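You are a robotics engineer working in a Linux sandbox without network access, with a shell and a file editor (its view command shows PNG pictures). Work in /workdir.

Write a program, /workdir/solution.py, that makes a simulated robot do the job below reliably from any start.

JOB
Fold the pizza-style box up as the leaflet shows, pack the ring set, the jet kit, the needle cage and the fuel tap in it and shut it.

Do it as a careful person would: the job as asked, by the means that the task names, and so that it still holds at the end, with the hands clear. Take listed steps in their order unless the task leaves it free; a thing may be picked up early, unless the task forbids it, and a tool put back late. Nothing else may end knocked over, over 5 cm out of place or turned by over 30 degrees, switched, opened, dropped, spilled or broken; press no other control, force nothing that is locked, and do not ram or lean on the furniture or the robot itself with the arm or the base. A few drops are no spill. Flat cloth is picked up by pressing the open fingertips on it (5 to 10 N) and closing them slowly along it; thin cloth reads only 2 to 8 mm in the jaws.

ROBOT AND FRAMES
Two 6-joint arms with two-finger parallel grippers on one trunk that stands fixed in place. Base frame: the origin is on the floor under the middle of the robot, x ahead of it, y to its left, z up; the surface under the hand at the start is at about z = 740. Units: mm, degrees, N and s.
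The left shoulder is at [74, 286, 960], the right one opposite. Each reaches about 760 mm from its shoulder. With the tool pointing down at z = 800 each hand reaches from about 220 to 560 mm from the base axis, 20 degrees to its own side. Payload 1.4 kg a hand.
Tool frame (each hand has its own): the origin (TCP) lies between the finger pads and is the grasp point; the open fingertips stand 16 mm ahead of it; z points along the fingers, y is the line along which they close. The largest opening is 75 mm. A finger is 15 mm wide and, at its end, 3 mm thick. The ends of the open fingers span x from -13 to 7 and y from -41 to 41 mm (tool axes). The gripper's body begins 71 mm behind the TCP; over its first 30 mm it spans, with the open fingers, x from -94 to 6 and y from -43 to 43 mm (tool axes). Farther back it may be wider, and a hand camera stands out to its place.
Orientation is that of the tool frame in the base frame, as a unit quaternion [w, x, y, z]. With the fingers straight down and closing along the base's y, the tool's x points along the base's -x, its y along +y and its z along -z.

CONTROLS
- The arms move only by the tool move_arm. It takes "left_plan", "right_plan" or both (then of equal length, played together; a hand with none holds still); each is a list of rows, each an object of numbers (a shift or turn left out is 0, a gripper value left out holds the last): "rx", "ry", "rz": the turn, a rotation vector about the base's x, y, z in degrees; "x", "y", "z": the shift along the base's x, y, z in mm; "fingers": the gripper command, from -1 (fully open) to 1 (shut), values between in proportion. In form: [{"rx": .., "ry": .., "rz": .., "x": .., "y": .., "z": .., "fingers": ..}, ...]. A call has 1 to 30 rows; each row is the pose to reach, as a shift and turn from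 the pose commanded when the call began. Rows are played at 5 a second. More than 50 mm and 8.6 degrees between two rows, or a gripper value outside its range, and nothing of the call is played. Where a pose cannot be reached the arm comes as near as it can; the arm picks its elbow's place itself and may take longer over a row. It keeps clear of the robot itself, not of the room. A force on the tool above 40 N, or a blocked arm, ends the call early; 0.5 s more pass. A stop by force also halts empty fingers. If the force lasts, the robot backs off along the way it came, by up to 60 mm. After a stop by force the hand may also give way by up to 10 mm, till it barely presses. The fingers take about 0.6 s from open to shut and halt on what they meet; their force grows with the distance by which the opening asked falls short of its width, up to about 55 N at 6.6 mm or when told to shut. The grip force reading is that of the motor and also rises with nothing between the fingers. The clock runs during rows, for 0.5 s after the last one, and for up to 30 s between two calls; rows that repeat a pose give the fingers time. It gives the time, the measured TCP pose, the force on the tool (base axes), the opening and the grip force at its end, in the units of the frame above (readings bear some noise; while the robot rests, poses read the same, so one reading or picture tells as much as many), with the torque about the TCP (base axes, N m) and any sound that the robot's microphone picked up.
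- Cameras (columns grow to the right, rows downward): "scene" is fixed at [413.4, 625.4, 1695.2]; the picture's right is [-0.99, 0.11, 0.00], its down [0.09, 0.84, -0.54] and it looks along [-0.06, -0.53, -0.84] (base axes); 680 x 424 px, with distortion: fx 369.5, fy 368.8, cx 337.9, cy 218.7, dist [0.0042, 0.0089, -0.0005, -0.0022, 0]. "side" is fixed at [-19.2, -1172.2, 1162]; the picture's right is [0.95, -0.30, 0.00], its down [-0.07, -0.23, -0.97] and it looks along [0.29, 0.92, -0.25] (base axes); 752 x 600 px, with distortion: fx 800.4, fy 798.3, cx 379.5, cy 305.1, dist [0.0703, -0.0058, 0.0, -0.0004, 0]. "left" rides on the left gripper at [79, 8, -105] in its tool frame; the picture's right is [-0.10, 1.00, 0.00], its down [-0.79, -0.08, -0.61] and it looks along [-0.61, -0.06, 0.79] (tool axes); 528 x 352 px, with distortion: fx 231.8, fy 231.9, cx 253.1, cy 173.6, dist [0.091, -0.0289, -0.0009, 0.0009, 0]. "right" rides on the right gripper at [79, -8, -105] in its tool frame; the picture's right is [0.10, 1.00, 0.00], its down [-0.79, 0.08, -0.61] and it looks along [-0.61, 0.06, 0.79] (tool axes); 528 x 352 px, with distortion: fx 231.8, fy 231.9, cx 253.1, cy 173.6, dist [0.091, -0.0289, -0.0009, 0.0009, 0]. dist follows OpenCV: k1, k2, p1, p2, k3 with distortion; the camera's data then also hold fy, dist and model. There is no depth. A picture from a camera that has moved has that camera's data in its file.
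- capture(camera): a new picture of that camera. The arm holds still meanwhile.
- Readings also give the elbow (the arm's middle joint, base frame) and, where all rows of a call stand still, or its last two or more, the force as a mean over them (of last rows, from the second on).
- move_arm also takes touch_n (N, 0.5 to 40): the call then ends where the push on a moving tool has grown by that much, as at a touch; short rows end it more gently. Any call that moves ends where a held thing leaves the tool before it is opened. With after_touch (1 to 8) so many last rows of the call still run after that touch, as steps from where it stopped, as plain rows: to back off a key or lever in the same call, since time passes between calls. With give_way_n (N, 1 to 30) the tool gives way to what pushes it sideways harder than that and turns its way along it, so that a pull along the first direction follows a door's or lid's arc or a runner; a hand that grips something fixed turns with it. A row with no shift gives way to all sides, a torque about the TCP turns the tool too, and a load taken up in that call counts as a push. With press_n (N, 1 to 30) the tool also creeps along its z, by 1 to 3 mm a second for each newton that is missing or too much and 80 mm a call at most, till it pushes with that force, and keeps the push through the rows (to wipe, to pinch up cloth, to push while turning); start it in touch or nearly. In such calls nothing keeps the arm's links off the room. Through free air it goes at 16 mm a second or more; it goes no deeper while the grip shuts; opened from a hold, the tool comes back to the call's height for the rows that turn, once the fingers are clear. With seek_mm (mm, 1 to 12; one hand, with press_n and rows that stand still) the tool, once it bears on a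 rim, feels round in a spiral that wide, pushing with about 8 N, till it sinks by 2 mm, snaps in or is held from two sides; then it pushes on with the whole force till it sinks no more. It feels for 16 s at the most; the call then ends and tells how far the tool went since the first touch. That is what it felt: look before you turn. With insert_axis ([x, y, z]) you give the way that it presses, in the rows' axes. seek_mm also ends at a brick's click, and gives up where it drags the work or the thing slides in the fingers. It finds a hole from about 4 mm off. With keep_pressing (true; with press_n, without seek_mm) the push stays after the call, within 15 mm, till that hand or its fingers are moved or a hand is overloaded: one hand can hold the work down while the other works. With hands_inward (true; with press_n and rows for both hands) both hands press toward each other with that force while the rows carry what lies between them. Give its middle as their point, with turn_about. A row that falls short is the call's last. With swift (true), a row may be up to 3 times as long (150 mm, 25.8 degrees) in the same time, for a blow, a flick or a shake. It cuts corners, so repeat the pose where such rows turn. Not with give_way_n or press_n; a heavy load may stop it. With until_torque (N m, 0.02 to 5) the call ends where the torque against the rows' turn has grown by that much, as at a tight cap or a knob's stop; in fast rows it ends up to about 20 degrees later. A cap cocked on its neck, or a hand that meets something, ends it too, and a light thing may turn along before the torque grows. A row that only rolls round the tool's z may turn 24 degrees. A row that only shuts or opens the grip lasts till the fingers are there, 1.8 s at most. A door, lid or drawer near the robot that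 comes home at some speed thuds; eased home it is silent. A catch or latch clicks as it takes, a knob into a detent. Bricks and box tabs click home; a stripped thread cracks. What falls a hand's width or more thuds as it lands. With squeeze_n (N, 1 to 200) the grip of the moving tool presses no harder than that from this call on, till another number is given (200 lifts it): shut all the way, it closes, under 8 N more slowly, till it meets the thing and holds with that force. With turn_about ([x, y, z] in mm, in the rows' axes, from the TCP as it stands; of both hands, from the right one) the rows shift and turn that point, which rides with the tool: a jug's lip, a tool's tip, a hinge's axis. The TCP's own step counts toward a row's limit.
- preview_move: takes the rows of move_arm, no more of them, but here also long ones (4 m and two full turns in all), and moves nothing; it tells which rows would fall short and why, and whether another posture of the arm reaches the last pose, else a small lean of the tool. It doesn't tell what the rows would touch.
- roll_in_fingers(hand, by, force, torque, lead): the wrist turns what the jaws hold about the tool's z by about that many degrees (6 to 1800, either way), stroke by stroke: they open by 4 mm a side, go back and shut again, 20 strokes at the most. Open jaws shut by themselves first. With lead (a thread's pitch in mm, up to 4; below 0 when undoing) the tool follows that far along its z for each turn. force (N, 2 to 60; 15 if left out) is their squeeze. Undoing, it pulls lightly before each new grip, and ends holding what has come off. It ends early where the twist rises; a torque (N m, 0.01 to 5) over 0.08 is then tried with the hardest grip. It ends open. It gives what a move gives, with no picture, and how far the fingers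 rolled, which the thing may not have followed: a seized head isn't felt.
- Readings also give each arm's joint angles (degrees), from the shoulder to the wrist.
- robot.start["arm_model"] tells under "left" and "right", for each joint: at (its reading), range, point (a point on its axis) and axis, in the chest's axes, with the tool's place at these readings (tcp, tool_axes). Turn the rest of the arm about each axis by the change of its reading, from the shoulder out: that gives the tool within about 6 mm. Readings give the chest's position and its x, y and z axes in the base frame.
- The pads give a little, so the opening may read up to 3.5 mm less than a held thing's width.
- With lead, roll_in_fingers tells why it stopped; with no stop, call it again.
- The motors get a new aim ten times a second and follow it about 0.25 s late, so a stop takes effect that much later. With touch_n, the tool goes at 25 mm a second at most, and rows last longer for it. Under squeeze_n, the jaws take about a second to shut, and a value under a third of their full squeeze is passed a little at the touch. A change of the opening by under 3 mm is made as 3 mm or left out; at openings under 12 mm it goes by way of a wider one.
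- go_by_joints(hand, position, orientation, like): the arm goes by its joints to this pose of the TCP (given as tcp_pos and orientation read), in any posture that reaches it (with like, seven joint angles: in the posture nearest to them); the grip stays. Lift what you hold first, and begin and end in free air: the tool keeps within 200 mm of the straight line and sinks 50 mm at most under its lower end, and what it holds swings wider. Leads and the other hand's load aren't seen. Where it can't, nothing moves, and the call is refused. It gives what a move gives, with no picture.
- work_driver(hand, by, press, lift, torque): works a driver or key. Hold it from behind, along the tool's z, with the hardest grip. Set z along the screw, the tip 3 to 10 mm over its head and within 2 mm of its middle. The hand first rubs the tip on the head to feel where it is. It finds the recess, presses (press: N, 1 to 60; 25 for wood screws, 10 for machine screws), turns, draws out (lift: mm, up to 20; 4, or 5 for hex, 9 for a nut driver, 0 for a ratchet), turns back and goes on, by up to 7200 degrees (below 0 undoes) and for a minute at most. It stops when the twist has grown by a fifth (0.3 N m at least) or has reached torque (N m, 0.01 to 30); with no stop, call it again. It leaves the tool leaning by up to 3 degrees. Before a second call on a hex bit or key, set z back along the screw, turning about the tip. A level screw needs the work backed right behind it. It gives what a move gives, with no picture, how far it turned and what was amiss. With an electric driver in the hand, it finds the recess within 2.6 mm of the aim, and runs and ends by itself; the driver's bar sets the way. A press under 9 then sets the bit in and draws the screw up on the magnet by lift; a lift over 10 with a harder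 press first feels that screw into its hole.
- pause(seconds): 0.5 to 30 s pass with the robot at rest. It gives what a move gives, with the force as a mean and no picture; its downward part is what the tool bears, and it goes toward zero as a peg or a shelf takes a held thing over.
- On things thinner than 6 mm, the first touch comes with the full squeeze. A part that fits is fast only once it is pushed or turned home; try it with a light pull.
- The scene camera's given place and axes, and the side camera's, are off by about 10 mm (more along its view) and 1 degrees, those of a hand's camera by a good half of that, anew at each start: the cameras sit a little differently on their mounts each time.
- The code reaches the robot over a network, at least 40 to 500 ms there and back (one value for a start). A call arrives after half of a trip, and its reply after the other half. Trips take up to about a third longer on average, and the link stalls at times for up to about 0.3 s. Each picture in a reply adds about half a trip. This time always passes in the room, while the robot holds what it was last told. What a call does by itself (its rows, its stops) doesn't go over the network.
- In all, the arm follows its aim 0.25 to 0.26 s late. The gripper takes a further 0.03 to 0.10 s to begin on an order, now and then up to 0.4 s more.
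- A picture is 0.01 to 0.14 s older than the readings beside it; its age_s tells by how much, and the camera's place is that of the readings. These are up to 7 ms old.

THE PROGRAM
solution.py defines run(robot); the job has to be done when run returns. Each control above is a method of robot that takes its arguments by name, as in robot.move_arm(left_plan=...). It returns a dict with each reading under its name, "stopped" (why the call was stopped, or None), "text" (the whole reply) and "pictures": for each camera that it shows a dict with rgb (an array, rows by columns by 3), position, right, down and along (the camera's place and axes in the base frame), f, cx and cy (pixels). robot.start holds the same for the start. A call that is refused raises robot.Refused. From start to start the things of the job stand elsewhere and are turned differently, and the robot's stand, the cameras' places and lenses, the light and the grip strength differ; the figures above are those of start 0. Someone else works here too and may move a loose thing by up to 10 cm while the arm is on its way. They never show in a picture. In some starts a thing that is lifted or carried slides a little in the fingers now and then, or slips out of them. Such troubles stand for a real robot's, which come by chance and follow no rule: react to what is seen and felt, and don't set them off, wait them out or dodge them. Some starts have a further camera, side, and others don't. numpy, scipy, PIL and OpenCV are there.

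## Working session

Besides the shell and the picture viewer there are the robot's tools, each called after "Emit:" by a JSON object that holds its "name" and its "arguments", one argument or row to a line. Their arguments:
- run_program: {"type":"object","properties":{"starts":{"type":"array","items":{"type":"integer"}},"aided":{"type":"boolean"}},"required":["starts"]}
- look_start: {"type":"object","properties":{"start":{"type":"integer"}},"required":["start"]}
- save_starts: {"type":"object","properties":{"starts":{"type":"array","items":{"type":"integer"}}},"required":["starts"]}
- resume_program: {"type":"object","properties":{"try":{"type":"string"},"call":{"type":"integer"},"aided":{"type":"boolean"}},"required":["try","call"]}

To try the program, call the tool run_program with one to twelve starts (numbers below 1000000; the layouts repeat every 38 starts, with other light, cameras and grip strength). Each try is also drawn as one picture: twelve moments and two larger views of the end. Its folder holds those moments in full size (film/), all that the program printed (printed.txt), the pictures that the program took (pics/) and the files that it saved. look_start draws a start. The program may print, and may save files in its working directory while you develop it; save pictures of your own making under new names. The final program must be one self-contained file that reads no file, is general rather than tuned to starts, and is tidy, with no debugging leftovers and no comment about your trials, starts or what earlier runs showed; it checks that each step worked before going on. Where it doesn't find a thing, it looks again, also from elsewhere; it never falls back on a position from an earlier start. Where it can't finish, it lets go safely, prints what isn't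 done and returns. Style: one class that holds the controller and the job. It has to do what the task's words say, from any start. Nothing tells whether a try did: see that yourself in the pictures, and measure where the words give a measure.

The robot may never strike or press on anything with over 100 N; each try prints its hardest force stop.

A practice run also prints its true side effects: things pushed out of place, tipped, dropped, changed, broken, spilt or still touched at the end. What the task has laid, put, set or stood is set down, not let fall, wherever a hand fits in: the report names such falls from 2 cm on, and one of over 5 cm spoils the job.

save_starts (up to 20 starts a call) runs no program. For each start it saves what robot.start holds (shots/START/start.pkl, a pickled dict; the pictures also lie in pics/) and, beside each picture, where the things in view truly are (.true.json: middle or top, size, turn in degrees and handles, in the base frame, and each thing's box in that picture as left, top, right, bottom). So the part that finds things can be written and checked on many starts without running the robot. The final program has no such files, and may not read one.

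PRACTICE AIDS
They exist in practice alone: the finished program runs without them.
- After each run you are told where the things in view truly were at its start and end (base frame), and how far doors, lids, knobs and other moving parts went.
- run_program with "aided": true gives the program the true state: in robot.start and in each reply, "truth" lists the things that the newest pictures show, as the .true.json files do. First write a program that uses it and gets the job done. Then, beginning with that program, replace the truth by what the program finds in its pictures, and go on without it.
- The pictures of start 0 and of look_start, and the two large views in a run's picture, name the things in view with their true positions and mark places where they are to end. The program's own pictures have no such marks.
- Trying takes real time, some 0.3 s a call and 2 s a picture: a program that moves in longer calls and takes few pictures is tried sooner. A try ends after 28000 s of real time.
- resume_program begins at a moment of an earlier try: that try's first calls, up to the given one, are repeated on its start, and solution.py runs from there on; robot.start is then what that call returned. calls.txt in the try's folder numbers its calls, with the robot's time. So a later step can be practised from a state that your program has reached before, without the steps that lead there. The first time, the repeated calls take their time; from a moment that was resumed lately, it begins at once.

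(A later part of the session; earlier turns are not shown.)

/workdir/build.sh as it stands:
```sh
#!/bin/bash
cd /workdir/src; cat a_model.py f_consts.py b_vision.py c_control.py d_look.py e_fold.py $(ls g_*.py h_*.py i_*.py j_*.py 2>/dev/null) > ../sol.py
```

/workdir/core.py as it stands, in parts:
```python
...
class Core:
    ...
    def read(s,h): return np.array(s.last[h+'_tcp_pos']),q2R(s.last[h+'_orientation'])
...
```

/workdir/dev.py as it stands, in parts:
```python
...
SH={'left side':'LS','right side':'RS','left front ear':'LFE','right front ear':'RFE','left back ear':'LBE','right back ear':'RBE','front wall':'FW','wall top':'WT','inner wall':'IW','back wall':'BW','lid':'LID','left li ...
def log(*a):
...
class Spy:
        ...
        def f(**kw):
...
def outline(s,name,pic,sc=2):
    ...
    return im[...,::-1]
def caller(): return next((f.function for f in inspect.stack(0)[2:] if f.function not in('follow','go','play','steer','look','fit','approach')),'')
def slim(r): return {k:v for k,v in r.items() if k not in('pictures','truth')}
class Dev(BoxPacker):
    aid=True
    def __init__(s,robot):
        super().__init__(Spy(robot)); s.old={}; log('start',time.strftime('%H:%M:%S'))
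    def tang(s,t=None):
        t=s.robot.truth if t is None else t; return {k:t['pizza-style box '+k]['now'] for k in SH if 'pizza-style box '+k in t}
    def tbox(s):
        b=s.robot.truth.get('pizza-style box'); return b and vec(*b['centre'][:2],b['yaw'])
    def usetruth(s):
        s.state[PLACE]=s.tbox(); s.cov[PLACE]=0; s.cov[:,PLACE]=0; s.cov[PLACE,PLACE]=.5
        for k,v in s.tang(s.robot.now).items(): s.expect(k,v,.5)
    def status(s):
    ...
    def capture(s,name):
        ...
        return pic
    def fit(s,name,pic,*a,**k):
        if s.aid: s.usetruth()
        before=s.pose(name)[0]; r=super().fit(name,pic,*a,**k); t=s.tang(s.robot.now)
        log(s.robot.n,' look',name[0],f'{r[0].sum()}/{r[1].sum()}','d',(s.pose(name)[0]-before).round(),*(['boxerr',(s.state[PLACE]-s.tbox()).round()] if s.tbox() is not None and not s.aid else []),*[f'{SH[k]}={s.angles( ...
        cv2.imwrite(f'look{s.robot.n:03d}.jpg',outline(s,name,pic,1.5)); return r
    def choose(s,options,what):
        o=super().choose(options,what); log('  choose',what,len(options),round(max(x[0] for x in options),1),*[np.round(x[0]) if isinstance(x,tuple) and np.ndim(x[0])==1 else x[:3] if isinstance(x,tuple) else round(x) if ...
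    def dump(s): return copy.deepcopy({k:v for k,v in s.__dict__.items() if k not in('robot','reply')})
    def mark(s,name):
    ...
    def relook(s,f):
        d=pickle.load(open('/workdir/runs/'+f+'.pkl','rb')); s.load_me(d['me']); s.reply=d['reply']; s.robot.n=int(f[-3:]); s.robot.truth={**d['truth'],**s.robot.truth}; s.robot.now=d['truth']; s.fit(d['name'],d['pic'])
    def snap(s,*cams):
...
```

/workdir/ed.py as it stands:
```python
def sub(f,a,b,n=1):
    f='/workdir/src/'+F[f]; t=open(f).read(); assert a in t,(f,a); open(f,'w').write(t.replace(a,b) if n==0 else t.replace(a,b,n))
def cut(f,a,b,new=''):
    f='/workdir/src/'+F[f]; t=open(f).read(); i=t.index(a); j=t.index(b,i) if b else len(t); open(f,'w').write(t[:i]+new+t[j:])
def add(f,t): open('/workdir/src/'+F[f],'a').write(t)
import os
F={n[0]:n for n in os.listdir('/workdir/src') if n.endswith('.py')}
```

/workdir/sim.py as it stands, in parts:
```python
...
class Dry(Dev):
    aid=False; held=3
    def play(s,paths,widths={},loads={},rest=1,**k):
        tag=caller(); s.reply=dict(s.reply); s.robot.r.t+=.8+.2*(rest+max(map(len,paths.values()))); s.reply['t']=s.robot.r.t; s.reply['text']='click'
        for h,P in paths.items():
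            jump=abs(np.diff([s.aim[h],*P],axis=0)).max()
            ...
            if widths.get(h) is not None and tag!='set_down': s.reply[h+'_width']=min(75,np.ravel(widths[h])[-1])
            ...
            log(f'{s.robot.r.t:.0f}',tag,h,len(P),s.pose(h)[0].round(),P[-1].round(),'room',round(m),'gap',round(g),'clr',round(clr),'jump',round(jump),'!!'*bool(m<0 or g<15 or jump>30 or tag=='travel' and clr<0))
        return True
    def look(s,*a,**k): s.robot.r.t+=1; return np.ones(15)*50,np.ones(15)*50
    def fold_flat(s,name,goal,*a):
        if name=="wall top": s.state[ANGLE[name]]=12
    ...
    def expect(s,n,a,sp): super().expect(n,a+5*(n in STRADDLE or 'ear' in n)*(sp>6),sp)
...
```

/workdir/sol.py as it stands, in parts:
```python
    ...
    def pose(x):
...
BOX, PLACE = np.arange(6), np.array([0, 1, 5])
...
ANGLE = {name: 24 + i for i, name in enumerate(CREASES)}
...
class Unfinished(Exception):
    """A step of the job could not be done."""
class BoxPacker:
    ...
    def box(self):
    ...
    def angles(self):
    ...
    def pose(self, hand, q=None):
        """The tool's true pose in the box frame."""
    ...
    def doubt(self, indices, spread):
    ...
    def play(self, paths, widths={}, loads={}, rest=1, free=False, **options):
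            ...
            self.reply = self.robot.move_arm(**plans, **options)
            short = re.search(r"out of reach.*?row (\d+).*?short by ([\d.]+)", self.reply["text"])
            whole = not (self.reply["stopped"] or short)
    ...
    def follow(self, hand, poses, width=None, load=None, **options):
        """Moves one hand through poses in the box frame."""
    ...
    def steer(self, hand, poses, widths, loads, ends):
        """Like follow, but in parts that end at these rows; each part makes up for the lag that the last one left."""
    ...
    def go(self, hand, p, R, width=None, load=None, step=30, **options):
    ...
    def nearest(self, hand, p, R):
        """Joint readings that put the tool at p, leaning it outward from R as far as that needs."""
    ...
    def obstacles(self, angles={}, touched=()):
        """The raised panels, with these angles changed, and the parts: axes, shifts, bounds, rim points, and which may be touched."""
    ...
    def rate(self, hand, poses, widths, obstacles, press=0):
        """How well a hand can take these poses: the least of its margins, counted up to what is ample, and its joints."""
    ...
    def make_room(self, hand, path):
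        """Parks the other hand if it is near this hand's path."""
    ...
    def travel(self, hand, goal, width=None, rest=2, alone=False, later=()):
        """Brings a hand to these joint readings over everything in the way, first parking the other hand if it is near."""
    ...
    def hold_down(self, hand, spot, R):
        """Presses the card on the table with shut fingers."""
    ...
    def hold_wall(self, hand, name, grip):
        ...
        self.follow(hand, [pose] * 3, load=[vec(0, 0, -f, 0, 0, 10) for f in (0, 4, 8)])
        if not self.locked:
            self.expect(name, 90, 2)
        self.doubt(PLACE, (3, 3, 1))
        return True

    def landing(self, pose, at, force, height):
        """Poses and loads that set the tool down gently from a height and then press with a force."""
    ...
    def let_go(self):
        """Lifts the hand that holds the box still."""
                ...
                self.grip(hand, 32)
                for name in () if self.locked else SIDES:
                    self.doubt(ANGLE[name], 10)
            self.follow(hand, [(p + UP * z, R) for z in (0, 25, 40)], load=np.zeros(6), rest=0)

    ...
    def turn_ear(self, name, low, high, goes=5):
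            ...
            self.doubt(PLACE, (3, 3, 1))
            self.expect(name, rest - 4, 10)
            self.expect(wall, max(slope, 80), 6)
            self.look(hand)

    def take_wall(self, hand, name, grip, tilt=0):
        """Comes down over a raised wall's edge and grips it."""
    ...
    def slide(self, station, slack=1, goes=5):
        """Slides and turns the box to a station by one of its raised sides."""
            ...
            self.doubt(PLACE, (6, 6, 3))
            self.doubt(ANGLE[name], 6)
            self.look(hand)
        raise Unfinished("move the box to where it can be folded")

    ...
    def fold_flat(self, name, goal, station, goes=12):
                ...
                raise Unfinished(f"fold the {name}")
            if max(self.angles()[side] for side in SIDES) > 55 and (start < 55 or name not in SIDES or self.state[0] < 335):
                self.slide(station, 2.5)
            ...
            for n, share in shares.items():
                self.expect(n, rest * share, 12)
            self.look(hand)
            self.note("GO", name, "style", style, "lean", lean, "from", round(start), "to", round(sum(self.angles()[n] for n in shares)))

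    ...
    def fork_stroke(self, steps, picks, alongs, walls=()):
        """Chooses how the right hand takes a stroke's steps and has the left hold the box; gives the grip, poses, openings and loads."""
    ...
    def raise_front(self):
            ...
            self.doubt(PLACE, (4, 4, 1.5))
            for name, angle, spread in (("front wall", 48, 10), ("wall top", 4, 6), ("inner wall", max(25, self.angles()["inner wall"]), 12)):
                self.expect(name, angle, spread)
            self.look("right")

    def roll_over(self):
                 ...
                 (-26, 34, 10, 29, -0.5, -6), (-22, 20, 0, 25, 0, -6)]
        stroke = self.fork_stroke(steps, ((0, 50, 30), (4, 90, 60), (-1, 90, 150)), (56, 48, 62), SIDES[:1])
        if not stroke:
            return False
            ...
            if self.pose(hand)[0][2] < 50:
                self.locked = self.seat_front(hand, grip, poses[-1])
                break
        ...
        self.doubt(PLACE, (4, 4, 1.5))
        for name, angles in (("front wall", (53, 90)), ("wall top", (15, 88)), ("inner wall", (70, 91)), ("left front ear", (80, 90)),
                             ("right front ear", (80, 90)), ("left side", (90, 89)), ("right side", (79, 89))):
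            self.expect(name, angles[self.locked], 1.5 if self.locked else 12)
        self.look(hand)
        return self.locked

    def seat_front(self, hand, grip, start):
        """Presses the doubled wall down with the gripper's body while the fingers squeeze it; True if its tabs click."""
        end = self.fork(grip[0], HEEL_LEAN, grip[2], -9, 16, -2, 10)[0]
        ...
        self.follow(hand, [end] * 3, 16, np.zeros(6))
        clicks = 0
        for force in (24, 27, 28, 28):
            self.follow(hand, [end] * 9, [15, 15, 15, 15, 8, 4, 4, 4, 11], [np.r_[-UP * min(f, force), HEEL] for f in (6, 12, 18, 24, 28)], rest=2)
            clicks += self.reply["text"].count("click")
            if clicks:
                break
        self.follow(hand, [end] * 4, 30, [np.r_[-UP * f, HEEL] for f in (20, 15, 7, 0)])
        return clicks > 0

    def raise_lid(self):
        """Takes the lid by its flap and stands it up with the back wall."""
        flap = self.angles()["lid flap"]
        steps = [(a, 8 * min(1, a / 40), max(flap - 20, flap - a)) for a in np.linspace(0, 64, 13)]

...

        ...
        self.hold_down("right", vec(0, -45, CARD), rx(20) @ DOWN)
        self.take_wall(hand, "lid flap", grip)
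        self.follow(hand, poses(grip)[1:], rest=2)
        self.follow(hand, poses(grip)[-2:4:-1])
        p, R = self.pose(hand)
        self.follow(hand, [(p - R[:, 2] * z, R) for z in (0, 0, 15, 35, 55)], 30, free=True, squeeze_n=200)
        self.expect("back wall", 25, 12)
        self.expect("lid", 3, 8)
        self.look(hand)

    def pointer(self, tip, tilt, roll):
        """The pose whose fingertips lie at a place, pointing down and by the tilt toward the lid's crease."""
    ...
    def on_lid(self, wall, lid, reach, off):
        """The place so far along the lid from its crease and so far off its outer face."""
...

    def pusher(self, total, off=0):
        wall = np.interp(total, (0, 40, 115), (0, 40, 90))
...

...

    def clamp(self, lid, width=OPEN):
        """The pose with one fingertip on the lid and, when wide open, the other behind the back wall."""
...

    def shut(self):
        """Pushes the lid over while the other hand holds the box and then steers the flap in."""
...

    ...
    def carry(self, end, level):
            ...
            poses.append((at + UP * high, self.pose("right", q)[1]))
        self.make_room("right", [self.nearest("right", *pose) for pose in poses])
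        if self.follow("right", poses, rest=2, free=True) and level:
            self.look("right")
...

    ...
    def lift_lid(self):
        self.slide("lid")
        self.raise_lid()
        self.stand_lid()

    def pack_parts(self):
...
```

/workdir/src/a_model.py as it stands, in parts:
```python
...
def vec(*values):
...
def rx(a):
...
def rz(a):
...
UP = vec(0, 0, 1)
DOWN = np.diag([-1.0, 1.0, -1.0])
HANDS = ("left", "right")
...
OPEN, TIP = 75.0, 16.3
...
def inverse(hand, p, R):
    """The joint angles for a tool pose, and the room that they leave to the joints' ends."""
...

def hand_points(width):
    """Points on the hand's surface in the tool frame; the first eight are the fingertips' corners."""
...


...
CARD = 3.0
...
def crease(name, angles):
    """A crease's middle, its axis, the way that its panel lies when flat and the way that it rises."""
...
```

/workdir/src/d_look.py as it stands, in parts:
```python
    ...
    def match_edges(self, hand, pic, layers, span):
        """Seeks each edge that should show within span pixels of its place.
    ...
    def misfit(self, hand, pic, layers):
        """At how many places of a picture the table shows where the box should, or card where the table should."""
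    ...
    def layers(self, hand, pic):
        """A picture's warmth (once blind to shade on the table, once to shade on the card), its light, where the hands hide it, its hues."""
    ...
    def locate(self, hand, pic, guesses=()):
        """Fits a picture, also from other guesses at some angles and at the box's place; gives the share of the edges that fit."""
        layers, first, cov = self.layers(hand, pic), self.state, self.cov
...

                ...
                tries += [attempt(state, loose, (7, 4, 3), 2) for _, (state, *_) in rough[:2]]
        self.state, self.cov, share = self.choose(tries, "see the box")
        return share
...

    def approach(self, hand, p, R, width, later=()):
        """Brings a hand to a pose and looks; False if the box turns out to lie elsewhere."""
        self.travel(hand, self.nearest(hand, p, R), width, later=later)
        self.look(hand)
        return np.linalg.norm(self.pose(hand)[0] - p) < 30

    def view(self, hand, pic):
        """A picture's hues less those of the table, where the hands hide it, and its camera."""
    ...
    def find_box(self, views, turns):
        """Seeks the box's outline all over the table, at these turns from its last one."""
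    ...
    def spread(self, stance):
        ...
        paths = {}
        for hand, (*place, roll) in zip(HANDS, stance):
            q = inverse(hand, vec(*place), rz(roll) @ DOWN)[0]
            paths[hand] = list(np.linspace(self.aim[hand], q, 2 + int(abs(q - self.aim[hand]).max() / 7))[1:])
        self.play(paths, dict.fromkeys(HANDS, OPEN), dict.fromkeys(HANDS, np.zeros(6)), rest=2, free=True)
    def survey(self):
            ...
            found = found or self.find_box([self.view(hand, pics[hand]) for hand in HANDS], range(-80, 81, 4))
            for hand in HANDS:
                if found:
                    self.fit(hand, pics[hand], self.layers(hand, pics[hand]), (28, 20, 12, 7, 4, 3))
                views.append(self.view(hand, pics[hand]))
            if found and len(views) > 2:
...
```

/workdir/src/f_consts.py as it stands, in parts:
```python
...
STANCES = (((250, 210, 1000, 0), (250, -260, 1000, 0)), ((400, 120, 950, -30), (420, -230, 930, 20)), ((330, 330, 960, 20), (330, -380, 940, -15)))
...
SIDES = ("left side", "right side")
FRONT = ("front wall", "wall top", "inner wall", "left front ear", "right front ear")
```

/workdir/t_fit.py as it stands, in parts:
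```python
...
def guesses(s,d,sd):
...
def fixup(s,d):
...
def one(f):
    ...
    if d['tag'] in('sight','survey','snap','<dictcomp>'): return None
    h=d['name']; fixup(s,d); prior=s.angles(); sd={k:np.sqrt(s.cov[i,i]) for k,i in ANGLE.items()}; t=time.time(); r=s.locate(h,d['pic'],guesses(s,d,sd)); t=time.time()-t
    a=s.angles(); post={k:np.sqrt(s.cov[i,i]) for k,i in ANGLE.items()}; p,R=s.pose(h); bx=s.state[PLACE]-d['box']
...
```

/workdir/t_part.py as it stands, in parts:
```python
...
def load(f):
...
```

```bash
cd /workdir && for n in 8 1; do echo == $n; sed -n '/MARK fold_wings/,/MARK lift_lid/p' runs/065_start$n/log.txt | grep -v "travel\|choose" | cut -c1-190 | tail -15;  sed -n '/MARK pack_parts/,$p' runs/065_start$n/log.txt | grep -v "travel\|choose" | cut -c1-190; done
```

```text
== 8
360 look r 90/141 d [2. 2. -2.] |
362 822s hold_down r:[1 -54 10] e[0 -5 -9] a[-2 0 0] F[4 2 17] w0/40 D62 |
364 look l 73/97 d [1. 2. 3.] |
365 828s take_wall l:[-5 321 45] e[-2 0 0] a[-1 0 0] F[-6 -1 2] w34/0 D9 |
367 835s raise_lid l:[-2 138 240] e[0 -1 0] a[0 -1 0] F[-3 9 -4] w2/33 D2 | LID=13 FL=61
368 837s raise_lid l:[-7 281 154] e[-4 1 -1] a[0 1 0] F[1 -1 3] w2/32 D8 | 386 11 -8 LID=1
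369 839s raise_lid l:[-35 279 203] e[-1 0 1] a[0 0 0] F[-1 -2 -4] w30/0 D11 | FL=64
370 look l 43/79 d [1. 0. -1.] |
372 844s get_behind l:[6 306 81] e[6 31 -6] a[5 -5 1] F[-10 5 5] w0/40 D26 | 387 8 -8 FL=70
373 848s stand_lid l:[-1 71 130] e[-1 -7 6] a[-2 1 1] F[-2 3 -1] w0/41 D13 | 384 -4 -8 LID=66
374 850s stand_lid l:[-2 249 101] e[-2 -6 -3] a[-1 0 0] F[-3 -1 2] w0/41 D13 | LID=27
375 look r 20/47 d [1. 2. 1.] |
376 852s let_go r:[6 -29 63] e[3 3 3] a[1 -1 0] F[0 0 -2] w0/40 D13 |
377 853s stand_lid r:[11 -38 117] e[6 1 4] a[1 -1 0] F[0 0 -3] w0/40 D10 |
MARK lift_lid call 377 853s 13:42:35 [384. -3. -8.] LS=89 RS=89 LFE=90 RFE=90 LBE=90 RBE=88 FW=89 WT=89 IW=90 LID=26 LW=92 RW=88 FL=70
MARK pack_parts call 421 937s 13:44:57 [384. -3. -8.] LS=89 RS=89 LFE=90 RFE=90 LBE=91 RBE=88 FW=89 WT=89 IW=90 BW=14 LID=26 LW=92 RW=88 FL=70
423 940s get_behind l:[-1 241 106] e[-1 -7 -4] a[0 0 -1] F[-7 -3 2] w0/41 D9 | 383 -7 -8 fuel[419 16 753 -99 0] jet [352 28 753 -100 0] need[416 -51 753 -99 0] ring[349 -37 752 81 0] LID=29
425 look r 55/99 d [2. 2. 1.] |
426 946s shut r:[-1 -109 46] e[-1 0 0] a[0 0 0] F[1 -1 3] w0/40 D9 |
427 949s shut l:[-1 71 133] e[-1 1 12] a[-1 0 1] F[-1 4 1] w0/41 D6 | 384 -14 -9 fuel[419 9 753 -99 0] jet [353 21 753 -101 0] need[417 -58 753 -99 0] ring[350 -44 752 81 0] BW=57 LID=64
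428 951s shut l:[5 76 111] e[5 5 41] a[-7 1 3] F[-6 15 16] w74/0 D48 | 389 -28 -11 fuel[425 -7 753 -102 0] jet [358 8 753 -103 0] need[420 -74 753 -101 0] ring[353 -57 752 79 0] LBE=118 WT=8
429 953s shut r:[1 -116 75] e[1 1 -1] a[1 0 0] F[-4 -2 0] w0/40 D2 | 382 -68 -8 fuel[417 -45 753 -99 0] jet [349 -37 753 -100 0] need[414 -114 753 -99 0] ring[347 -100 752 82 0] LBE=115 RBE=
431 954s shut r:[5 -80 81] e[5 9 4] a[2 -1 0] F[-5 -4 1] w0/40 D8 |
432 956s shut r:[3 -76 80] e[7 11 6] a[2 0 -1] F[-5 -5 1] w0/40 D10 | LBE=114 RBE=95 FL=72
433 957s shut l:[3 72 73] e[3 3 9] a[-2 1 2] F[-3 7 15] w75/0 D53 | BW=62
434 958s shut r:[1 -127 100] e[1 -1 1] a[0 0 0] F[4 2 -1] w0/41 D7 | LBE=112
436 960s shut l:[-11 79 27] e[-11 12 -28] a[5 3 0] F[-3 2 3] w74/0 D13 | 371 -109 -7 fuel[406 -83 753 -98 0] jet [337 -77 753 -99 0] need[405 -152 753 -98 0] ring[337 -139 752 83 0] LBE=91 R
437 961s shut r:[-1 -75 95] e[-1 1 0] a[0 0 0] F[-6 -3 0] w0/41 D4 | RW=86
438 965s shut r:[-11 -96 37] e[-11 -21 -32] a[-6 2 0] F[2 1 9] w0/40 D27 |
439 967s shut r:[2 -136 128] e[2 0 -1] a[0 0 0] F[7 3 0] w0/40 D9 |
440 970s shut l:[-3 120 198] e[-3 -3 3] a[-1 0 1] F[-1 -1 -3] w75/0 D13 | LID=35 FL=74
441 look r 37/71 d [-1. 0. -0.] |
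MARK shut call 441 970s 13:46:07 [370. -109. -7.] LS=89 RS=89 LFE=90 RFE=90 LBE=91 RBE=89 FW=89 WT=87 IW=92 BW=40 LID=35 LW=89 RW=86 FL=74
MARK retire call 443 974s 13:46:12 [370. -109. -7.] LS=89 RS=89 LFE=90 RFE=90 LBE=91 RBE=88 FW=89 WT=87 IW=92 BW=27 LID=29 LW=89 RW=86 FL=74
END ok
== 1
353 look r 41/70 d [4. -2. -2.] |
355 867s hold_down r:[-3 -53 11] e[-3 -5 -8] a[-1 1 0] F[2 0 16] w0/40 D66 |
357 look l 66/100 d [2. 4. 2.] |
358 873s take_wall l:[-5 321 46] e[-2 1 0] a[0 0 0] F[-6 -1 3] w33/0 D9 |
360 879s raise_lid l:[-2 140 239] e[1 1 0] a[0 -1 0] F[-3 8 -2] w2/31 D4 | LID=14 FL=62
361 881s raise_lid l:[-9 283 153] e[-6 3 -2] a[0 1 1] F[-1 -1 3] w2/30 D9 | 391 8 -7 LID=3
362 883s raise_lid l:[-36 279 203] e[0 -1 2] a[0 -1 0] F[0 0 -3] w30/0 D10 | FL=64
363 look l 93/120 d [-2. -2. -2.] |
365 888s get_behind l:[-2 297 45] e[-2 -3 -3] a[0 0 -1] F[-5 -3 2] w0/43 D8 |
366 892s stand_lid l:[1 81 124] e[1 3 1] a[0 -1 0] F[0 3 -3] w0/43 D16 | WT=87 BW=90 LID=16
367 895s stand_lid l:[1 257 103] e[1 3 -1] a[0 0 1] F[-8 -5 2] w0/43 D6 | LID=3
368 look r 36/60 d [5. 4. 5.] |
369 897s let_go r:[11 -43 66] e[5 2 1] a[1 -1 0] F[0 -1 -2] w0/40 D12 |
370 898s stand_lid r:[18 -51 118] e[7 1 2] a[1 -1 0] F[0 1 -3] w0/40 D12 |
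MARK lift_lid call 370 898s 13:44:51 [391. 7. -7.] LS=89 RS=89 LFE=90 RFE=90 LBE=91 RBE=87 FW=89 WT=87 IW=92 BW=90 LID=3 LW=87 RW=92 FL=64
MARK pack_parts call 414 988s 13:47:13 [391. 8. -7.] LS=89 RS=89 LFE=90 RFE=90 LBE=91 RBE=88 FW=89 WT=87 IW=92 BW=32 LID=3 LW=87 RW=92 FL=64
416 991s get_behind l:[-1 262 95] e[-1 -2 -3] a[0 1 -1] F[0 0 3] w0/43 D7 |
418 look r 75/103 d [1. 4. 4.] |
419 997s shut r:[-1 -109 46] e[-1 1 -1] a[0 0 0] F[0 -1 4] w0/44 D8 |
420 1001s shut l:[-1 74 122] e[-1 3 1] a[0 0 0] F[0 1 -3] w0/43 D14 | 391 5 -8 need[424 -35 753 82 0] BW=90 LID=21
421 1003s shut l:[0 67 78] e[0 -4 9] a[-2 0 0] F[-8 1 3] w75/0 D14 | 391 3 -8 fuel[427 19 753 -98 0] jet [360 38 753 -96 0] ring[357 -30 752 -8 0] RBE=90 LID=60
422 1005s shut r:[0 -116 77] e[0 1 0] a[0 0 0] F[-6 -2 1] w0/44 D4 |
424 1007s shut r:[1 -84 75] e[1 4 -2] a[0 0 0] F[-7 -5 0] w0/44 D14 | FL=88
425 1008s shut r:[2 -76 79] e[2 8 1] a[1 -1 0] F[-7 -6 1] w0/44 D13 | FL=102
426 1010s shut l:[0 71 62] e[0 2 -1] a[-1 0 0] F[-4 3 11] w75/0 D41 | LBE=89 BW=86 LID=80 FL=117
427 1011s shut r:[3 -129 100] e[3 -2 1] a[0 0 0] F[6 2 -1] w0/44 D9 | 389 9 -8 fuel[425 24 753 -98 0] jet [357 43 753 -96 0] need[422 -32 753 82 0] ring[354 -25 752 -8 0] LBE=91 BW=89 LID=94
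429 1013s shut l:[-3 72 48] e[-3 4 -7] a[0 1 0] F[-5 3 10] w75/0 D32 | LBE=93 RBE=93 BW=90 LID=92 FL=89
430 1015s shut r:[-3 -75 94] e[-3 1 -2] a[0 0 1] F[-8 -5 0] w0/44 D4 |
431 1019s shut r:[-1 -81 58] e[-1 -5 -10] a[-1 0 0] F[3 4 18] w0/44 D66 |
432 1021s shut r:[4 -137 129] e[4 -1 1] a[0 -1 0] F[6 3 0] w0/44 D10 |
433 1024s shut l:[-1 125 200] e[-1 1 5] a[-1 0 0] F[-1 -1 -3] w75/0 D10 | BW=87 LID=90
434 look r 85/152 d [0. -1. -1.] |
MARK shut call 434 1024s 13:48:19 [389. 8. -8.] LS=89 RS=90 LFE=90 RFE=90 LBE=94 RBE=94 FW=89 WT=86 IW=93 BW=87 LID=90 LW=88 RW=91 FL=89
MARK retire call 436 1029s 13:48:25 [389. 8. -8.] LS=89 RS=90 LFE=90 RFE=90 LBE=89 RBE=89 FW=89 WT=86 IW=93 BW=87 LID=90 LW=88 RW=91 FL=89
END ok
```

```bash
cd /workdir && cat > t_lost.py <<'E'
import glob,sys
from t_part import *
import t_fit
from multiprocessing import Pool
def one(f):
    s,d=load(f)
    if d['tag'] in('sight','survey','snap','<dictcomp>'): return []
    h=d['name']; t_fit.fixup(s,d); G=t_fit.guesses(s,d,{k:np.sqrt(s.cov[i,i]) for k,i in ANGLE.items()}); keep=s.state.copy(),s.cov.copy(); out=[]
    rng=np.random.default_rng(int(f[-7:-4]))
    for r in (0,rng.uniform(25,100))[:1+(not G)]:
        s.state,s.cov=keep[0].copy(),keep[1].copy(); a=rng.uniform(0,360); s.state[PLACE]+=(r*cos(a),r*sin(a),rng.uniform(-15,15)*(r>0)*(rng.random()<.5))
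        sh=s.locate(h,d['pic'],G); L=s.layers(h,d['pic']); P=pickle.load(open(f[:-4]+'.ref','rb'))[0]
        out.append((r,np.linalg.norm(s.pose(h)[0]-P),sh,s.misfit(h,d['pic'],L),s.match_edges(h,d['pic'],L,3)[-1]))
    return out
if __name__=='__main__':
    fs=sorted(glob.glob('runs/065_start*/look*.pkl'))[::2]
    with Pool(2) as p: A=np.array(sum(p.map(one,fs,4),[]))
    np.save('/tmp/lost.npy',A); ok=A[:,1]<10; q=(0,2,10,50,90,98,100)
    for n,m in (('still ok',ok&(A[:,0]==0)),('moved ok',ok&(A[:,0]>0)),('wrong',A[:,1]>15)): print(n,m.sum(),'share',np.percentile(100*A[m,2],q),'misfit',np.percentile(A[m,3],q))
    print(A[(A[:,1]>15)&(A[:,2]>.38)&(A[:,3]<60)]*(1,1,100,1,1))
E
OMP_NUM_THREADS=1 python3 t_lost.py
```

```text
still ok 248 share [44.1 49.5 56.  68.9 76.3 82.  86.1] misfit [ 0.   0.   1.   9.  35.  65.4 94. ]
moved ok 79 share [ 6.2 27.7 49.3 64.9 76.9 82.4 85.3] misfit [  0.    0.    1.    9.   35.2  73.4 108. ]
wrong 79 share [ 0.   1.6  4.7 17.3 50.  60.2 67.8] misfit [  6.   16.5  28.4 113.  376.8 658.9 751. ]
[[ 71.5  35.1  44.6  44.   86.1]
 [ 33.8  18.6  63.3  29.  155.4]
 [ 79.9  44.3  45.5  42.  118.1]
 [ 42.4  15.6  67.8  20.  139.9]
 [ 98.9  50.3  43.6  47.  111.5]
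 [ 80.2  24.4  51.7   6.  108.2]
 [ 98.9  50.3  45.9  20.  116.6]
 [ 45.7  33.7  41.1  29.   95.8]
 [ 70.7  48.4  50.6  24.  134.1]
 [ 46.9  22.3  54.9  52.  116.3]
 [ 91.6  15.6  47.1  44.  125.7]
 [ 57.6  18.2  57.8  12.   62.6]]
```

```bash
cd /workdir && python3 - <<'E'
from ed import *
sub('d','''also from other guesses at some angles and at the box's place; gives the share of the edges that fit."""''','''also from other guesses at some angles and at the box's place; False if too few of the edges fit."""''')
cut('d','''        self.state, self.cov, share = self.choose(tries, "see the box")''','    def approach(self','''        state, spread, share = self.choose(tries, "see the box")
        jumped = np.linalg.norm((state - first)[:2]) > 12 + 4 * np.sqrt(cov[0, 0] + cov[1, 1])
        seen = share > (0.7 if jumped else 0.43)
        self.state, self.cov = (state, spread) if seen else (first, cov)
        self.fitted = share
        return seen

    def look(self, hand, guesses=()):
        """Looks at the box; if it isn't about where it should be, seeks it from high over the table and gives False."""
        if self.locate(hand, self.capture(hand), guesses):
            return True
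        self.let_go()
        for stance in STANCES:
            for h in HANDS:
                self.travel(h, stance_joints(h, stance), alone=True)
            pics = {h: self.capture(h) for h in HANDS}
            if self.find_box([self.view(h, pics[h]) for h in HANDS], range(-48, 49, 4)) and any([self.locate(h, pics[h], guesses) for h in HANDS]):
                return False
        raise Unfinished("find the box")

    def gauge(self, hand, shares):
        """Measures how far a panel has risen, from a second viewpoint too if the first tells little."""
        guesses = [{name: a * share for name, share in shares.items()} for a in range(0, 100, 13)]
        named = [ANGLE[name] for name in shares]
        if self.look(hand, guesses) and self.cov[np.ix_(named, named)].sum() > 5 and self.state[named].sum() < 45:
            (p, R), out, obstacles = self.pose(hand), crease(next(iter(shares)), {})[2], [self.obstacles()]
            for aside in (85, 60, -110):
                score, path = self.rate(hand, [(p + out * aside + UP * 25, R)], OPEN, obstacles)
                if score > 3:
                    self.travel(hand, path[0])
                    self.doubt(named, 5)
                    return self.look(hand, guesses)

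''')
sub('d','''        self.look(hand)
        return np.linalg.norm(self.pose(hand)[0] - p) < 30''','''        return self.look(hand) and np.linalg.norm(self.pose(hand)[0] - p) < 30''')
sub('d','''        for hand, (*place, roll) in zip(HANDS, stance):
            q = inverse(hand, vec(*place), rz(roll) @ DOWN)[0]
''','''        for hand in HANDS:
            q = stance_joints(hand, stance)
''')
sub('a','''def hand_points(width):''','''def stance_joints(hand, stance):
    *place, roll = stance[HANDS.index(hand)]
    return inverse(hand, vec(*place), rz(roll) @ DOWN)[0]


def hand_points(width):''')
sub('d','''                if found:
                    self.fit(hand, pics[hand], self.layers(hand, pics[hand]), (28, 20, 12, 7, 4, 3))
''','''                if found:
                    self.fit(hand, pics[hand], self.layers(hand, pics[hand]), (28, 20, 12, 7, 4, 3))
''')
# priors and guesses
sub('e','''            self.expect(name, rest - 4, 10)
            self.expect(wall, max(slope, 80), 6)
            self.look(hand)''','''            self.expect(name, min(rest - 4, 88), 8)
            if not self.locked:
                self.expect(wall, slope, 5)
            self.look(hand, [{name: a} for a in range(0, 110, 13)])''')
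sub('e','''            self.doubt(ANGLE[name], 6)
            self.look(hand)''','''            self.doubt(ANGLE[name], 0 if self.locked else 4)
            self.look(hand)''')
sub('e','''                self.expect(n, rest * share, 12)
            self.look(hand)''','''                self.expect(n, rest * share, 4 + 8 * share)
            self.gauge(hand, shares)''')
sub('e','''(start < 55 or name not in SIDES or self.state[0] < 335)''','''(start < 55 or name not in SIDES or self.state[0] < 345)''')
sub('e','''                for name in () if self.locked else SIDES:
                    self.doubt(ANGLE[name], 10)
''','''                if not self.locked:
                    self.expect("left side", 78, 5)
''')
sub('e','''            self.expect(name, 90, 2)
''','''            self.expect(name, 90, 2)
            self.expect("left front ear", 88, 6)
''')
sub('g','''            for name, angle, spread in (("front wall", 48, 10), ("wall top", 4, 6), ("inner wall", max(25, self.angles()["inner wall"]), 12)):
                self.expect(name, angle, spread)
            self.look("right")''','''            for name, angle, spread in (("front wall", 46, 10), ("wall top", 3, 3), ("inner wall", max(25, self.angles()["inner wall"]), 8)):
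                self.expect(name, angle, spread)
            for name in SIDES + FRONT[3:]:
                self.expect(name, self.angles()[name] - 3 * (name in SIDES), 5)
            self.look("right", [{"front wall": a} for a in (0, 15, 30)])''')
sub('g','''        for force in (24, 27, 28, 28):''','''        for force in (26, 30, 33, 35, 35):''')
sub('g','''for f in (6, 12, 18, 24, 28)]''','''for f in (7, 14, 21, 28, 35)]''')
sub('h','''        self.expect("back wall", 25, 12)
        self.expect("lid", 3, 8)
        self.look(hand)''','''        for name, angle, spread in (("back wall", 18, 8), ("lid", 2, 4), ("lid flap", 64, 6)):
            self.expect(name, angle, spread)
        self.look(hand, [{"back wall": a} for a in (0, 35)])''')
E
cat > /tmp/p.py <<'E'
t=open('dev.py').read()
a=t.index('    def fit(s,'); b=t.index('    def choose(s,')
t=t[:a]+'''    def locate(s,name,pic,*a,**k):
        if s.aid: s.usetruth()
        before=s.pose(name)[0]; r=super().locate(name,pic,*a,**k); t=s.tang(s.robot.now); be=None if s.tbox() is None else s.state[PLACE]-s.tbox()
        log(s.robot.n,' look',name[0],f'{s.fitted:.2f}','' if r else 'LOST','d',(s.pose(name)[0]-before).round(),*(['boxerr',be.round()] if be is not None and abs(be/(5,5,1.5)).max()>1 else []),*[f'{SH[k]}~{s.angles()[k]:.0f}({v:.0f})' for k,v in t.items() if abs(v-s.angles()[k])>3.5],s.status())
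        cv2.imwrite(f'look{s.robot.n:03d}.jpg',outline(s,name,pic,1.5)); return r
'''+t[b:]
t=t.replace("        o=super().choose(options,what); log(","        o=super().choose(options,what)\n        if what!='see the box': log(").replace("(str,float,int,tuple))]); return o","(str,float,int,tuple))])\n        return o")
t=t.replace("s.fit(d['name'],d['pic'])","s.locate(d['name'],d['pic'])").replace("'look','fit','approach')","'look','fit','approach','gauge')").replace("    aid=True\n","    aid=False\n")
open('dev.py','w').write(t)
t=open('sim.py').read()
t=t.replace("return np.ones(15)*50,np.ones(15)*50","return True").replace("    def fold_flat(","    def gauge(s,*a): pass\n    def fold_flat(")
open('sim.py','w').write(t)
for f in ('t_fit.py','t_lost.py','t_edge.py'):
    t=open(f).read()
    t=t.replace("r=s.locate(h,d['pic'],guesses(s,d,sd));","s.locate(h,d['pic'],guesses(s,d,sd)); r=s.fitted;").replace("sh=s.locate(h,d['pic'],G);","s.locate(h,d['pic'],G); sh=s.fitted;")
    open(f,'w').write(t)
E
python3 /tmp/p.py; ./build.sh; sed -n '/MARK turn_front_ears/,/MARK fold_front/p' runs/065_start1/log.txt | grep -v "travel\|choose" | cut -c1-170 | sed -n '14,62p'
```

```text
136 347s hold_down l:[-42 20 19] e[2 0 0] a[0 0 0] F[4 -4 20] w0/40 D67 |
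138 look r 61/140 d [4. 1. 7.] |
139 352s raise_front r:[-2 -219 15] e[-4 0 -2] a[-1 0 0] F[-1 -1 2] w0/44 D7 |
140 354s raise_front r:[-1 -163 20] e[-5 0 -1] a[0 1 0] F[3 -5 -4] w0/44 D16 | FW=8 WT=8 IW=37
141 355s raise_front r:[6 -148 41] e[0 -9 -2] a[-2 0 -1] F[3 -11 -2] w0/45 D25 | 389 -67 7 FW=30 WT=5 IW=24
142 357s raise_front r:[8 -121 62] e[5 -5 10] a[0 -1 -1] F[3 -8 3] w0/44 D20 | 389 -63 8 LS=71 RS=72 LFE=79 RFE=79 FW=63 WT=3
143 358s raise_front r:[3 -95 60] e[5 6 15] a[3 -2 0] F[4 -6 5] w0/45 D19 | LFE=96 RFE=96 FW=92
144 360s raise_front r:[3 -195 109] e[2 -1 6] a[0 0 -1] F[-1 0 -2] w0/44 D9 | LFE=74 RFE=74 FW=44
145 look r 29/37 d [-2. -3. -4.] |
146 363s let_go l:[-43 11 61] e[2 -3 2] a[-1 -1 0] F[-1 0 -2] w0/40 D14 |
148 look l 84/111 d [-0. -4. 0.] |
149 369s take_wall l:[-102 58 54] e[0 0 1] a[0 0 0] F[-1 4 2] w34/0 D8 |
151 373s hold_wall l:[-71 56 55] e[12 -2 -1] a[0 -2 0] F[-3 2 9] w2/31 D48 | 405 -63 8 LS=92 LFE=88 FW=42
153 look r 137/249 d [1. 2. 2.] |
154 377s roll_over r:[-52 -165 63] e[-4 3 0] a[0 1 1] F[5 -4 -2] w44/0 D11 | FW=48
155 379s roll_over r:[-54 -106 67] e[-10 4 -2] a[-1 2 1] F[5 -6 -3] w44/0 D14 | RS=70 RFE=93 FW=90 WT=6 IW=29
156 380s roll_over r:[-50 -96 67] e[-10 1 -3] a[-1 2 1] F[-2 -4 -2] w44/0 D23 | LFE=90 RFE=97 WT=11 IW=40
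157 381s roll_over r:[-47 -90 68] e[-9 0 2] a[0 1 1] F[4 -5 4] w40/1 D12 | RS=72 RFE=99 WT=14 IW=50
158 383s roll_over r:[-47 -72 75] e[1 10 37] a[4 0 0] F[-3 -3 27] w24/0 D55 | RS=75 RFE=103 IW=65
159 386s roll_over r:[-48 -90 68] e[-1 -1 5] a[0 0 0] F[-7 2 4] w40/0 D7 | RFE=93 WT=12 IW=55
160 389s roll_over r:[-47 -73 66] e[1 9 28] a[3 0 0] F[-1 -2 26] w25/1 D54 | RS=80 WT=10 IW=91
161 392s roll_over r:[-48 -92 65] e[0 -3 2] a[0 0 0] F[-6 2 3] w40/0 D5 | RS=78 RFE=88 FW=84 IW=74
162 394s roll_over r:[-47 -71 65] e[0 11 27] a[4 1 0] F[-1 -2 30] w28/13 D61 | RS=80 RFE=99 FW=91 WT=9 IW=90
163 397s roll_over r:[-48 -92 65] e[-1 -3 2] a[-1 0 0] F[-7 2 3] w40/0 D5 | RS=77 RFE=87 FW=80 IW=79
164 399s roll_over r:[-48 -71 64] e[0 11 27] a[4 1 0] F[-3 -2 29] w28/21 D60 | RS=80 RFE=100 FW=91 IW=90
165 402s roll_over r:[-48 -92 64] e[-1 -3 1] a[-1 0 0] F[-6 1 3] w40/0 D4 | RS=77 RFE=88 FW=83 IW=77
166 404s roll_over r:[-50 -97 110] e[-2 0 1] a[0 0 0] F[-8 -3 0] w34/0 D4 | RFE=76 FW=51 WT=5 IW=55
167 look r 117/173 d [-2. -7. -2.] |
169 look r 127/206 d [5. 2. 3.] |
170 411s roll_over r:[-53 -138 68] e[-6 3 0] a[0 1 0] F[5 -4 -3] w44/0 D12 | FW=56 IW=58
171 412s roll_over r:[-49 -105 68] e[-6 4 -1] a[0 1 1] F[5 -5 -3] w44/0 D11 | RS=72 RFE=85 FW=76 IW=64
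172 413s roll_over r:[-46 -93 67] e[-4 3 -2] a[0 1 1] F[5 -7 -2] w44/0 D12 | RFE=91 FW=86 IW=60
173 415s roll_over r:[-45 -89 66] e[-2 2 2] a[1 0 0] F[6 -3 2] w40/1 D11 | RFE=99 FW=90 WT=7 IW=64
174 417s roll_over r:[-44 -73 75] e[3 9 37] a[4 0 0] F[-3 -4 28] w25/0 D55 | RS=76 RFE=101 WT=9 IW=75
175 420s roll_over r:[-46 -92 65] e[1 -4 2] a[-1 0 0] F[-6 1 2] w40/0 D4 | RFE=88 FW=85
176 422s roll_over r:[-45 -74 67] e[2 8 29] a[3 0 0] F[-2 -3 27] w27/12 D55 | RS=80 RFE=96 FW=91 WT=7 IW=92
177 425s roll_over r:[-47 -94 61] e[0 -6 -2] a[-1 0 0] F[-7 1 2] w40/2 D5 | RFE=86 FW=75 WT=10
178 428s roll_over r:[-48 -81 45] e[1 -1 0] a[0 0 0] F[1 2 1] w29/3 D0 | RS=85 RFE=90 FW=90 WT=17 IW=122 ['stopped in row 6 (right hand): the held thing left the tool; th
179 429s seat_front r:[-47 -80 45] e[0 1 0] a[0 0 0] F[6 2 1] w25/2 D0 | WT=22 IW=125 ['stopped in row 2 (right hand): the held thing left the tool; the commanded pose is
180 431s seat_front r:[-43 -82 43] e[1 -1 0] a[0 0 0] F[0 0 1] w16/2 D0 | 407 -63 8 RS=87 WT=42 IW=122 ['stopped in row 7 (right hand): the held thing left the tool; the 
181 435s seat_front r:[-50 -87 29] e[-4 0 -6] a[-2 1 0] F[0 2 27] w12/1 D72 | 409 -64 7 WT=64 IW=114
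182 438s seat_front r:[-52 -86 25] e[-6 1 -10] a[0 1 0] F[5 3 28] w11/1 D78 | WT=71 IW=107
183 442s seat_front r:[-52 -88 25] e[-7 -1 -9] a[-1 2 0] F[-1 2 27] w12/0 D74 | 409 -66 7
184 450s seat_front r:[-53 -88 26] e[-7 -1 -8] a[0 2 0] F[2 0 27] w11/1 D74 |
185 452s seat_front r:[-43 -88 35] e[3 -1 0] a[-1 -1 0] F[-3 -1 -1] w30/0 D15 |
186 454s roll_over r:[-45 -97 110] e[2 -1 0] a[0 0 0] F[6 2 -1] w34/0 D6 | RFE=87 FW=70 WT=39 IW=76
187 look r 116/150 d [-3. -1. -3.] | RFE=80 FW=52 IW=69
189 look r 142/242 d [4. -0. 3.] |
190 460s roll_over r:[-51 -128 50] e[-4 5 0] a[0 1 1] F[6 -4 -3] w44/0 D10 |
```

```bash
cd /workdir && python3 - <<'E'
from ed import *
sub('c','''            short = re.search(''','''            self.locked = self.locked or "click" in self.reply["text"]
            short = re.search(''')
sub('g','''        stroke = self.fork_stroke(steps, ((0, 50, 30), (4, 90, 60), (-1, 90, 150)), (56, 48, 62), SIDES[:1])
''','''        picks = (0, 50, 30), (4, 90, 60), (-1, 90, 150)
        if self.angles()["front wall"] > 75:
            steps, picks = [(-22, z, 0, 30, 0, 0) for z in np.linspace(45, 20, 9)], picks[-1:]
        stroke = self.fork_stroke(steps, picks, (56, 48, 62), SIDES[:1])
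''')
sub('g','''                self.locked = self.seat_front(hand, grip, poses[-1])''','''                self.seat_front(hand, grip, poses[-1])''')
sub('g','''squeeze it; True if its tabs click."""''','''squeeze it, till its tabs click."""''')
sub('g','''        clicks = 0
''','')
sub('g','''            clicks += self.reply["text"].count("click")
            if clicks:
''','''            if self.locked:
''')
sub('g','''
        return clicks > 0''','')
sub('g','''(("front wall", (53, 90)), ("wall top", (15, 88)), ("inner wall", (70, 91)), ("left front ear", (80, 90)),
                             ("right front ear", (80, 90)), ("left side", (90, 89)), ("right side", (79, 89))):
            self.expect(name, angles[self.locked], 1.5 if self.locked else 12)
        self.look(hand)''','''(("front wall", (53, 89.5)), ("wall top", (12, 88)), ("inner wall", (65, 91.5)), ("left front ear", (88, 90)),
                             ("right front ear", (80, 90)), ("left side", (90, 89)), ("right side", (78, 89))):
            self.expect(name, angles[self.locked], 0.7 if self.locked else 8)
        self.look(hand, [] if self.locked else [dict(zip(FRONT, angles)) for angles in ((90, 71, 108), (60, 40, 75), (48, 5, 40))])''')
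cut('h','    def pusher(self','    def clamp(self','''    def pusher(self, total, low=65, off=0):
        """The pose that pushes on the lid's back when the two creases add up to an angle; once the lid is up, so far from its crease."""
        wall = np.interp(total, (0, 40, 115), (0, 40, 90))
        reach = np.interp(total, (20, 45, 75), (148, 120, low))
        tip = self.on_lid(wall, total - wall, reach, off + np.interp(total, (20, 50), (12, 3)))
        return self.pointer(tip, -np.interp(total, (25, 45, 80, 130), (58, 65, 65, 30)), 0)

    def get_behind(self):
        """Puts the left hand's fingers under the lid's end."""
        p, R = self.pusher(12, off=9)
        self.travel("left", self.nearest("left", p + (0, 45, 5), R), 0)
        self.go("left", p, R, free=True)

    def stand_lid(self, low):
        """Pushes the back wall upright, so that it and the lid stay well up."""
        if self.holder != "right":
            self.hold_down("right", vec(0, -45, CARD), rx(20) @ DOWN)
        self.get_behind()
        self.follow("left", [self.pusher(a, low) for a in np.linspace(18, 116, 14)])
        p, R = self.pusher(12, off=9)
        self.follow("left", [self.pusher(a, low) for a in np.linspace(110, 18, 11)] + [(p, R), (p + (0, 45, 5), R)], free=True)
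        self.let_go()
        p, R = self.pose("right")
        self.follow("right", [(p + UP * 25, R), (p + (0, 10, 60), R), (p + (0, 30, 90), R)], rest=2, free=True)
        self.doubt(PLACE, (4, 4, 1.5))
        self.expect("back wall", 33, 7)
        self.expect("lid", 3, 5)
        self.look("right", [{"back wall": wall, "lid": lid} for wall, lid in ((15, 2), (15, 28), (30, 28))])

''')
cut('h','    def shut(self',None,'''    def lower_lid(self, low):
        """Pushes the lid over while the right hand stops the box; True if the back wall then stands and the flap hangs before the box."""
        self.get_behind()
        self.holder = "left"
        if not self.approach("right", *self.pointer(vec(0, -115, 45), 50, 0), 0):
            return False
        self.go("right", *self.pointer(vec(0, -97, 36), 50, 0), free=True)
        self.follow("left", [self.pusher(a, low) for a in np.linspace(18, 122, 14)])
        lids, widths = (38, 44, 50, 56, 62, 68, 72), (15, 30, 45, 60, OPEN, OPEN, OPEN)
        self.follow("left", [self.clamp(*step) for step in zip(lids, widths)], widths)
        self.follow("right", [self.pointer(vec(0, y, z), tilt, 0) for y, z, tilt in ((-105, 42, 45), (-115, 55, 37), (-115, 62, 30), (-110, 62, 25))], free=True)
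        self.doubt(PLACE, (3, 5, 1))
        self.expect("back wall", 88, 3)
        self.expect("lid", 62, 8)
        return self.look("right", [{"back wall": 65, "lid": 70}]) and self.angles()["back wall"] > 78

    def tuck_flap(self):
        """Steers the flap in behind the front wall with the right hand while the left one presses the lid down."""
        self.steer("right", [self.pointer(vec(0, y, 62), 25, 0) for y in (-100, -90, -82, -76, -74)], [0] * 5,
                   [vec(0, f, 0, 0, 0, TIP) for f in (0, 1.2, 2.4, 4, 4)], (3,))
        self.follow("left", [self.clamp(a) for a in (75, 78, 81)], load=[vec(0, 0, -f, 0, -37, TIP) for f in (3, 6, 9)])
        self.go("right", *self.pointer(vec(0, -120, 85), 25, 0), load=np.zeros(6))
        self.follow("left", [self.clamp(a) for a in (84, 87, 90)], load=vec(0, 0, -9, 0, -37, TIP))
        self.go("right", *self.pointer(vec(0, -70, 80), 20, 0))
        poses, loads = self.landing(self.pointer(vec(0, -70, 53), 20, 0), vec(0, 0, TIP), 14, 22)
        self.follow("right", poses, load=loads, rest=3)
        self.follow("right", [self.pointer(vec(0, -70 - z, 53 + z), 20, 0) for z in (0, 0, 10, 30, 60)], load=np.zeros(6))

    def shut(self):
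        for low in (65, 50, 40):
            self.slide("lid", 2.5)
            if self.lower_lid(low):
                self.tuck_flap()
            if self.holder:
                (p, R), self.holder = self.pose("left", self.aim["left"]), None
                self.follow("left", [(p + vec(0, 0.4 + z / 200, 1) * z, R) for z in (0, 5, 15, 30, 60, 95, 130)], load=np.zeros(6), rest=3)
            self.travel("right", self.nearest("right", *self.pointer(vec(0, -110, 150), 20, 0)), 40)
            self.doubt(PLACE, (5, 8, 2))
            for name, angle in (("back wall", 87), ("lid", 90), ("lid flap", 88)):
                self.expect(name, angle, 10)
            sprung = [(87, 90, 20), (87, 78, 70), *((wall, lid, 70) for wall in (25, 40, 60) for lid in (5, 30, 50))]
            self.look("right", [dict(zip(("back wall", "lid", "lid flap"), angles)) for angles in sprung])
            if min(self.angles()["back wall"], self.angles()["lid"]) > 82 and self.angles()["lid flap"] > 60:
                return
        raise Unfinished("shut the lid")
''')
sub('h','''        self.take_wall(hand, "lid flap", grip)
        self.follow(hand, poses(grip)[1:], rest=2)
        self.follow(hand, poses(grip)[-2:4:-1])
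''','''        if self.take_wall(hand, "lid flap", grip):
            self.follow(hand, poses(grip)[1:], rest=2)
            self.follow(hand, poses(grip)[-2:4:-1])
''')
sub('h','''(a, 8 * min(1, a / 40), max(flap - 20, flap - a))''','''(a, 8 * min(1, a / 40), max(60, flap - a))''')
sub('j','''        self.raise_lid()
        self.stand_lid()
''','''        for low in (65, 65, 45, 35, 35):
            wall, lid = self.angles()["back wall"], self.angles()["lid"]
            if wall + lid < 10:
                self.raise_lid()
            else:
                self.stand_lid(low)
                if self.angles()["back wall"] > 24:
                    return
        raise Unfinished("stand the back wall and the lid up")
''')
sub('i','''        self.make_room("right", [self.nearest("right", *pose) for pose in poses])
''','''        poses += [(end[0] + UP * 42, end[1])] * bool(level)
        self.make_room("right", [self.nearest("right", *pose) for pose in poses])
''')
t=open('sim.py').read()
t=t.replace("s.reply['text']='click'","s.locked=s.locked or tag=='seat_front'")
open('sim.py','w').write(t)
E
./build.sh; OMP_NUM_THREADS=1 python3 sim.py 0 3 8 12 20 30 | cut -c1-420; cat solution.py
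```

```text
0 25s MARK retire [380. 10. -8.] 642 ['END ok'] !!=[]
3 24s MARK retire [380. 10. -8.] 631 ['END ok'] !!=[]
8 24s MARK retire [380. 10. -8.] 638 ['END ok'] !!=[]
12 25s MARK retire [380. 10. -8.] 647 ['END ok'] !!=[]
20 24s MARK retire [380. 10. -8.] 642 ['END ok'] !!=[]
30 25s MARK retire [380. 10. -8.] 677 ['END ok'] !!=[]
import sys; sys.path.insert(0,'/workdir')
from dev import *
def run(robot):
    Dev(robot).job()
```

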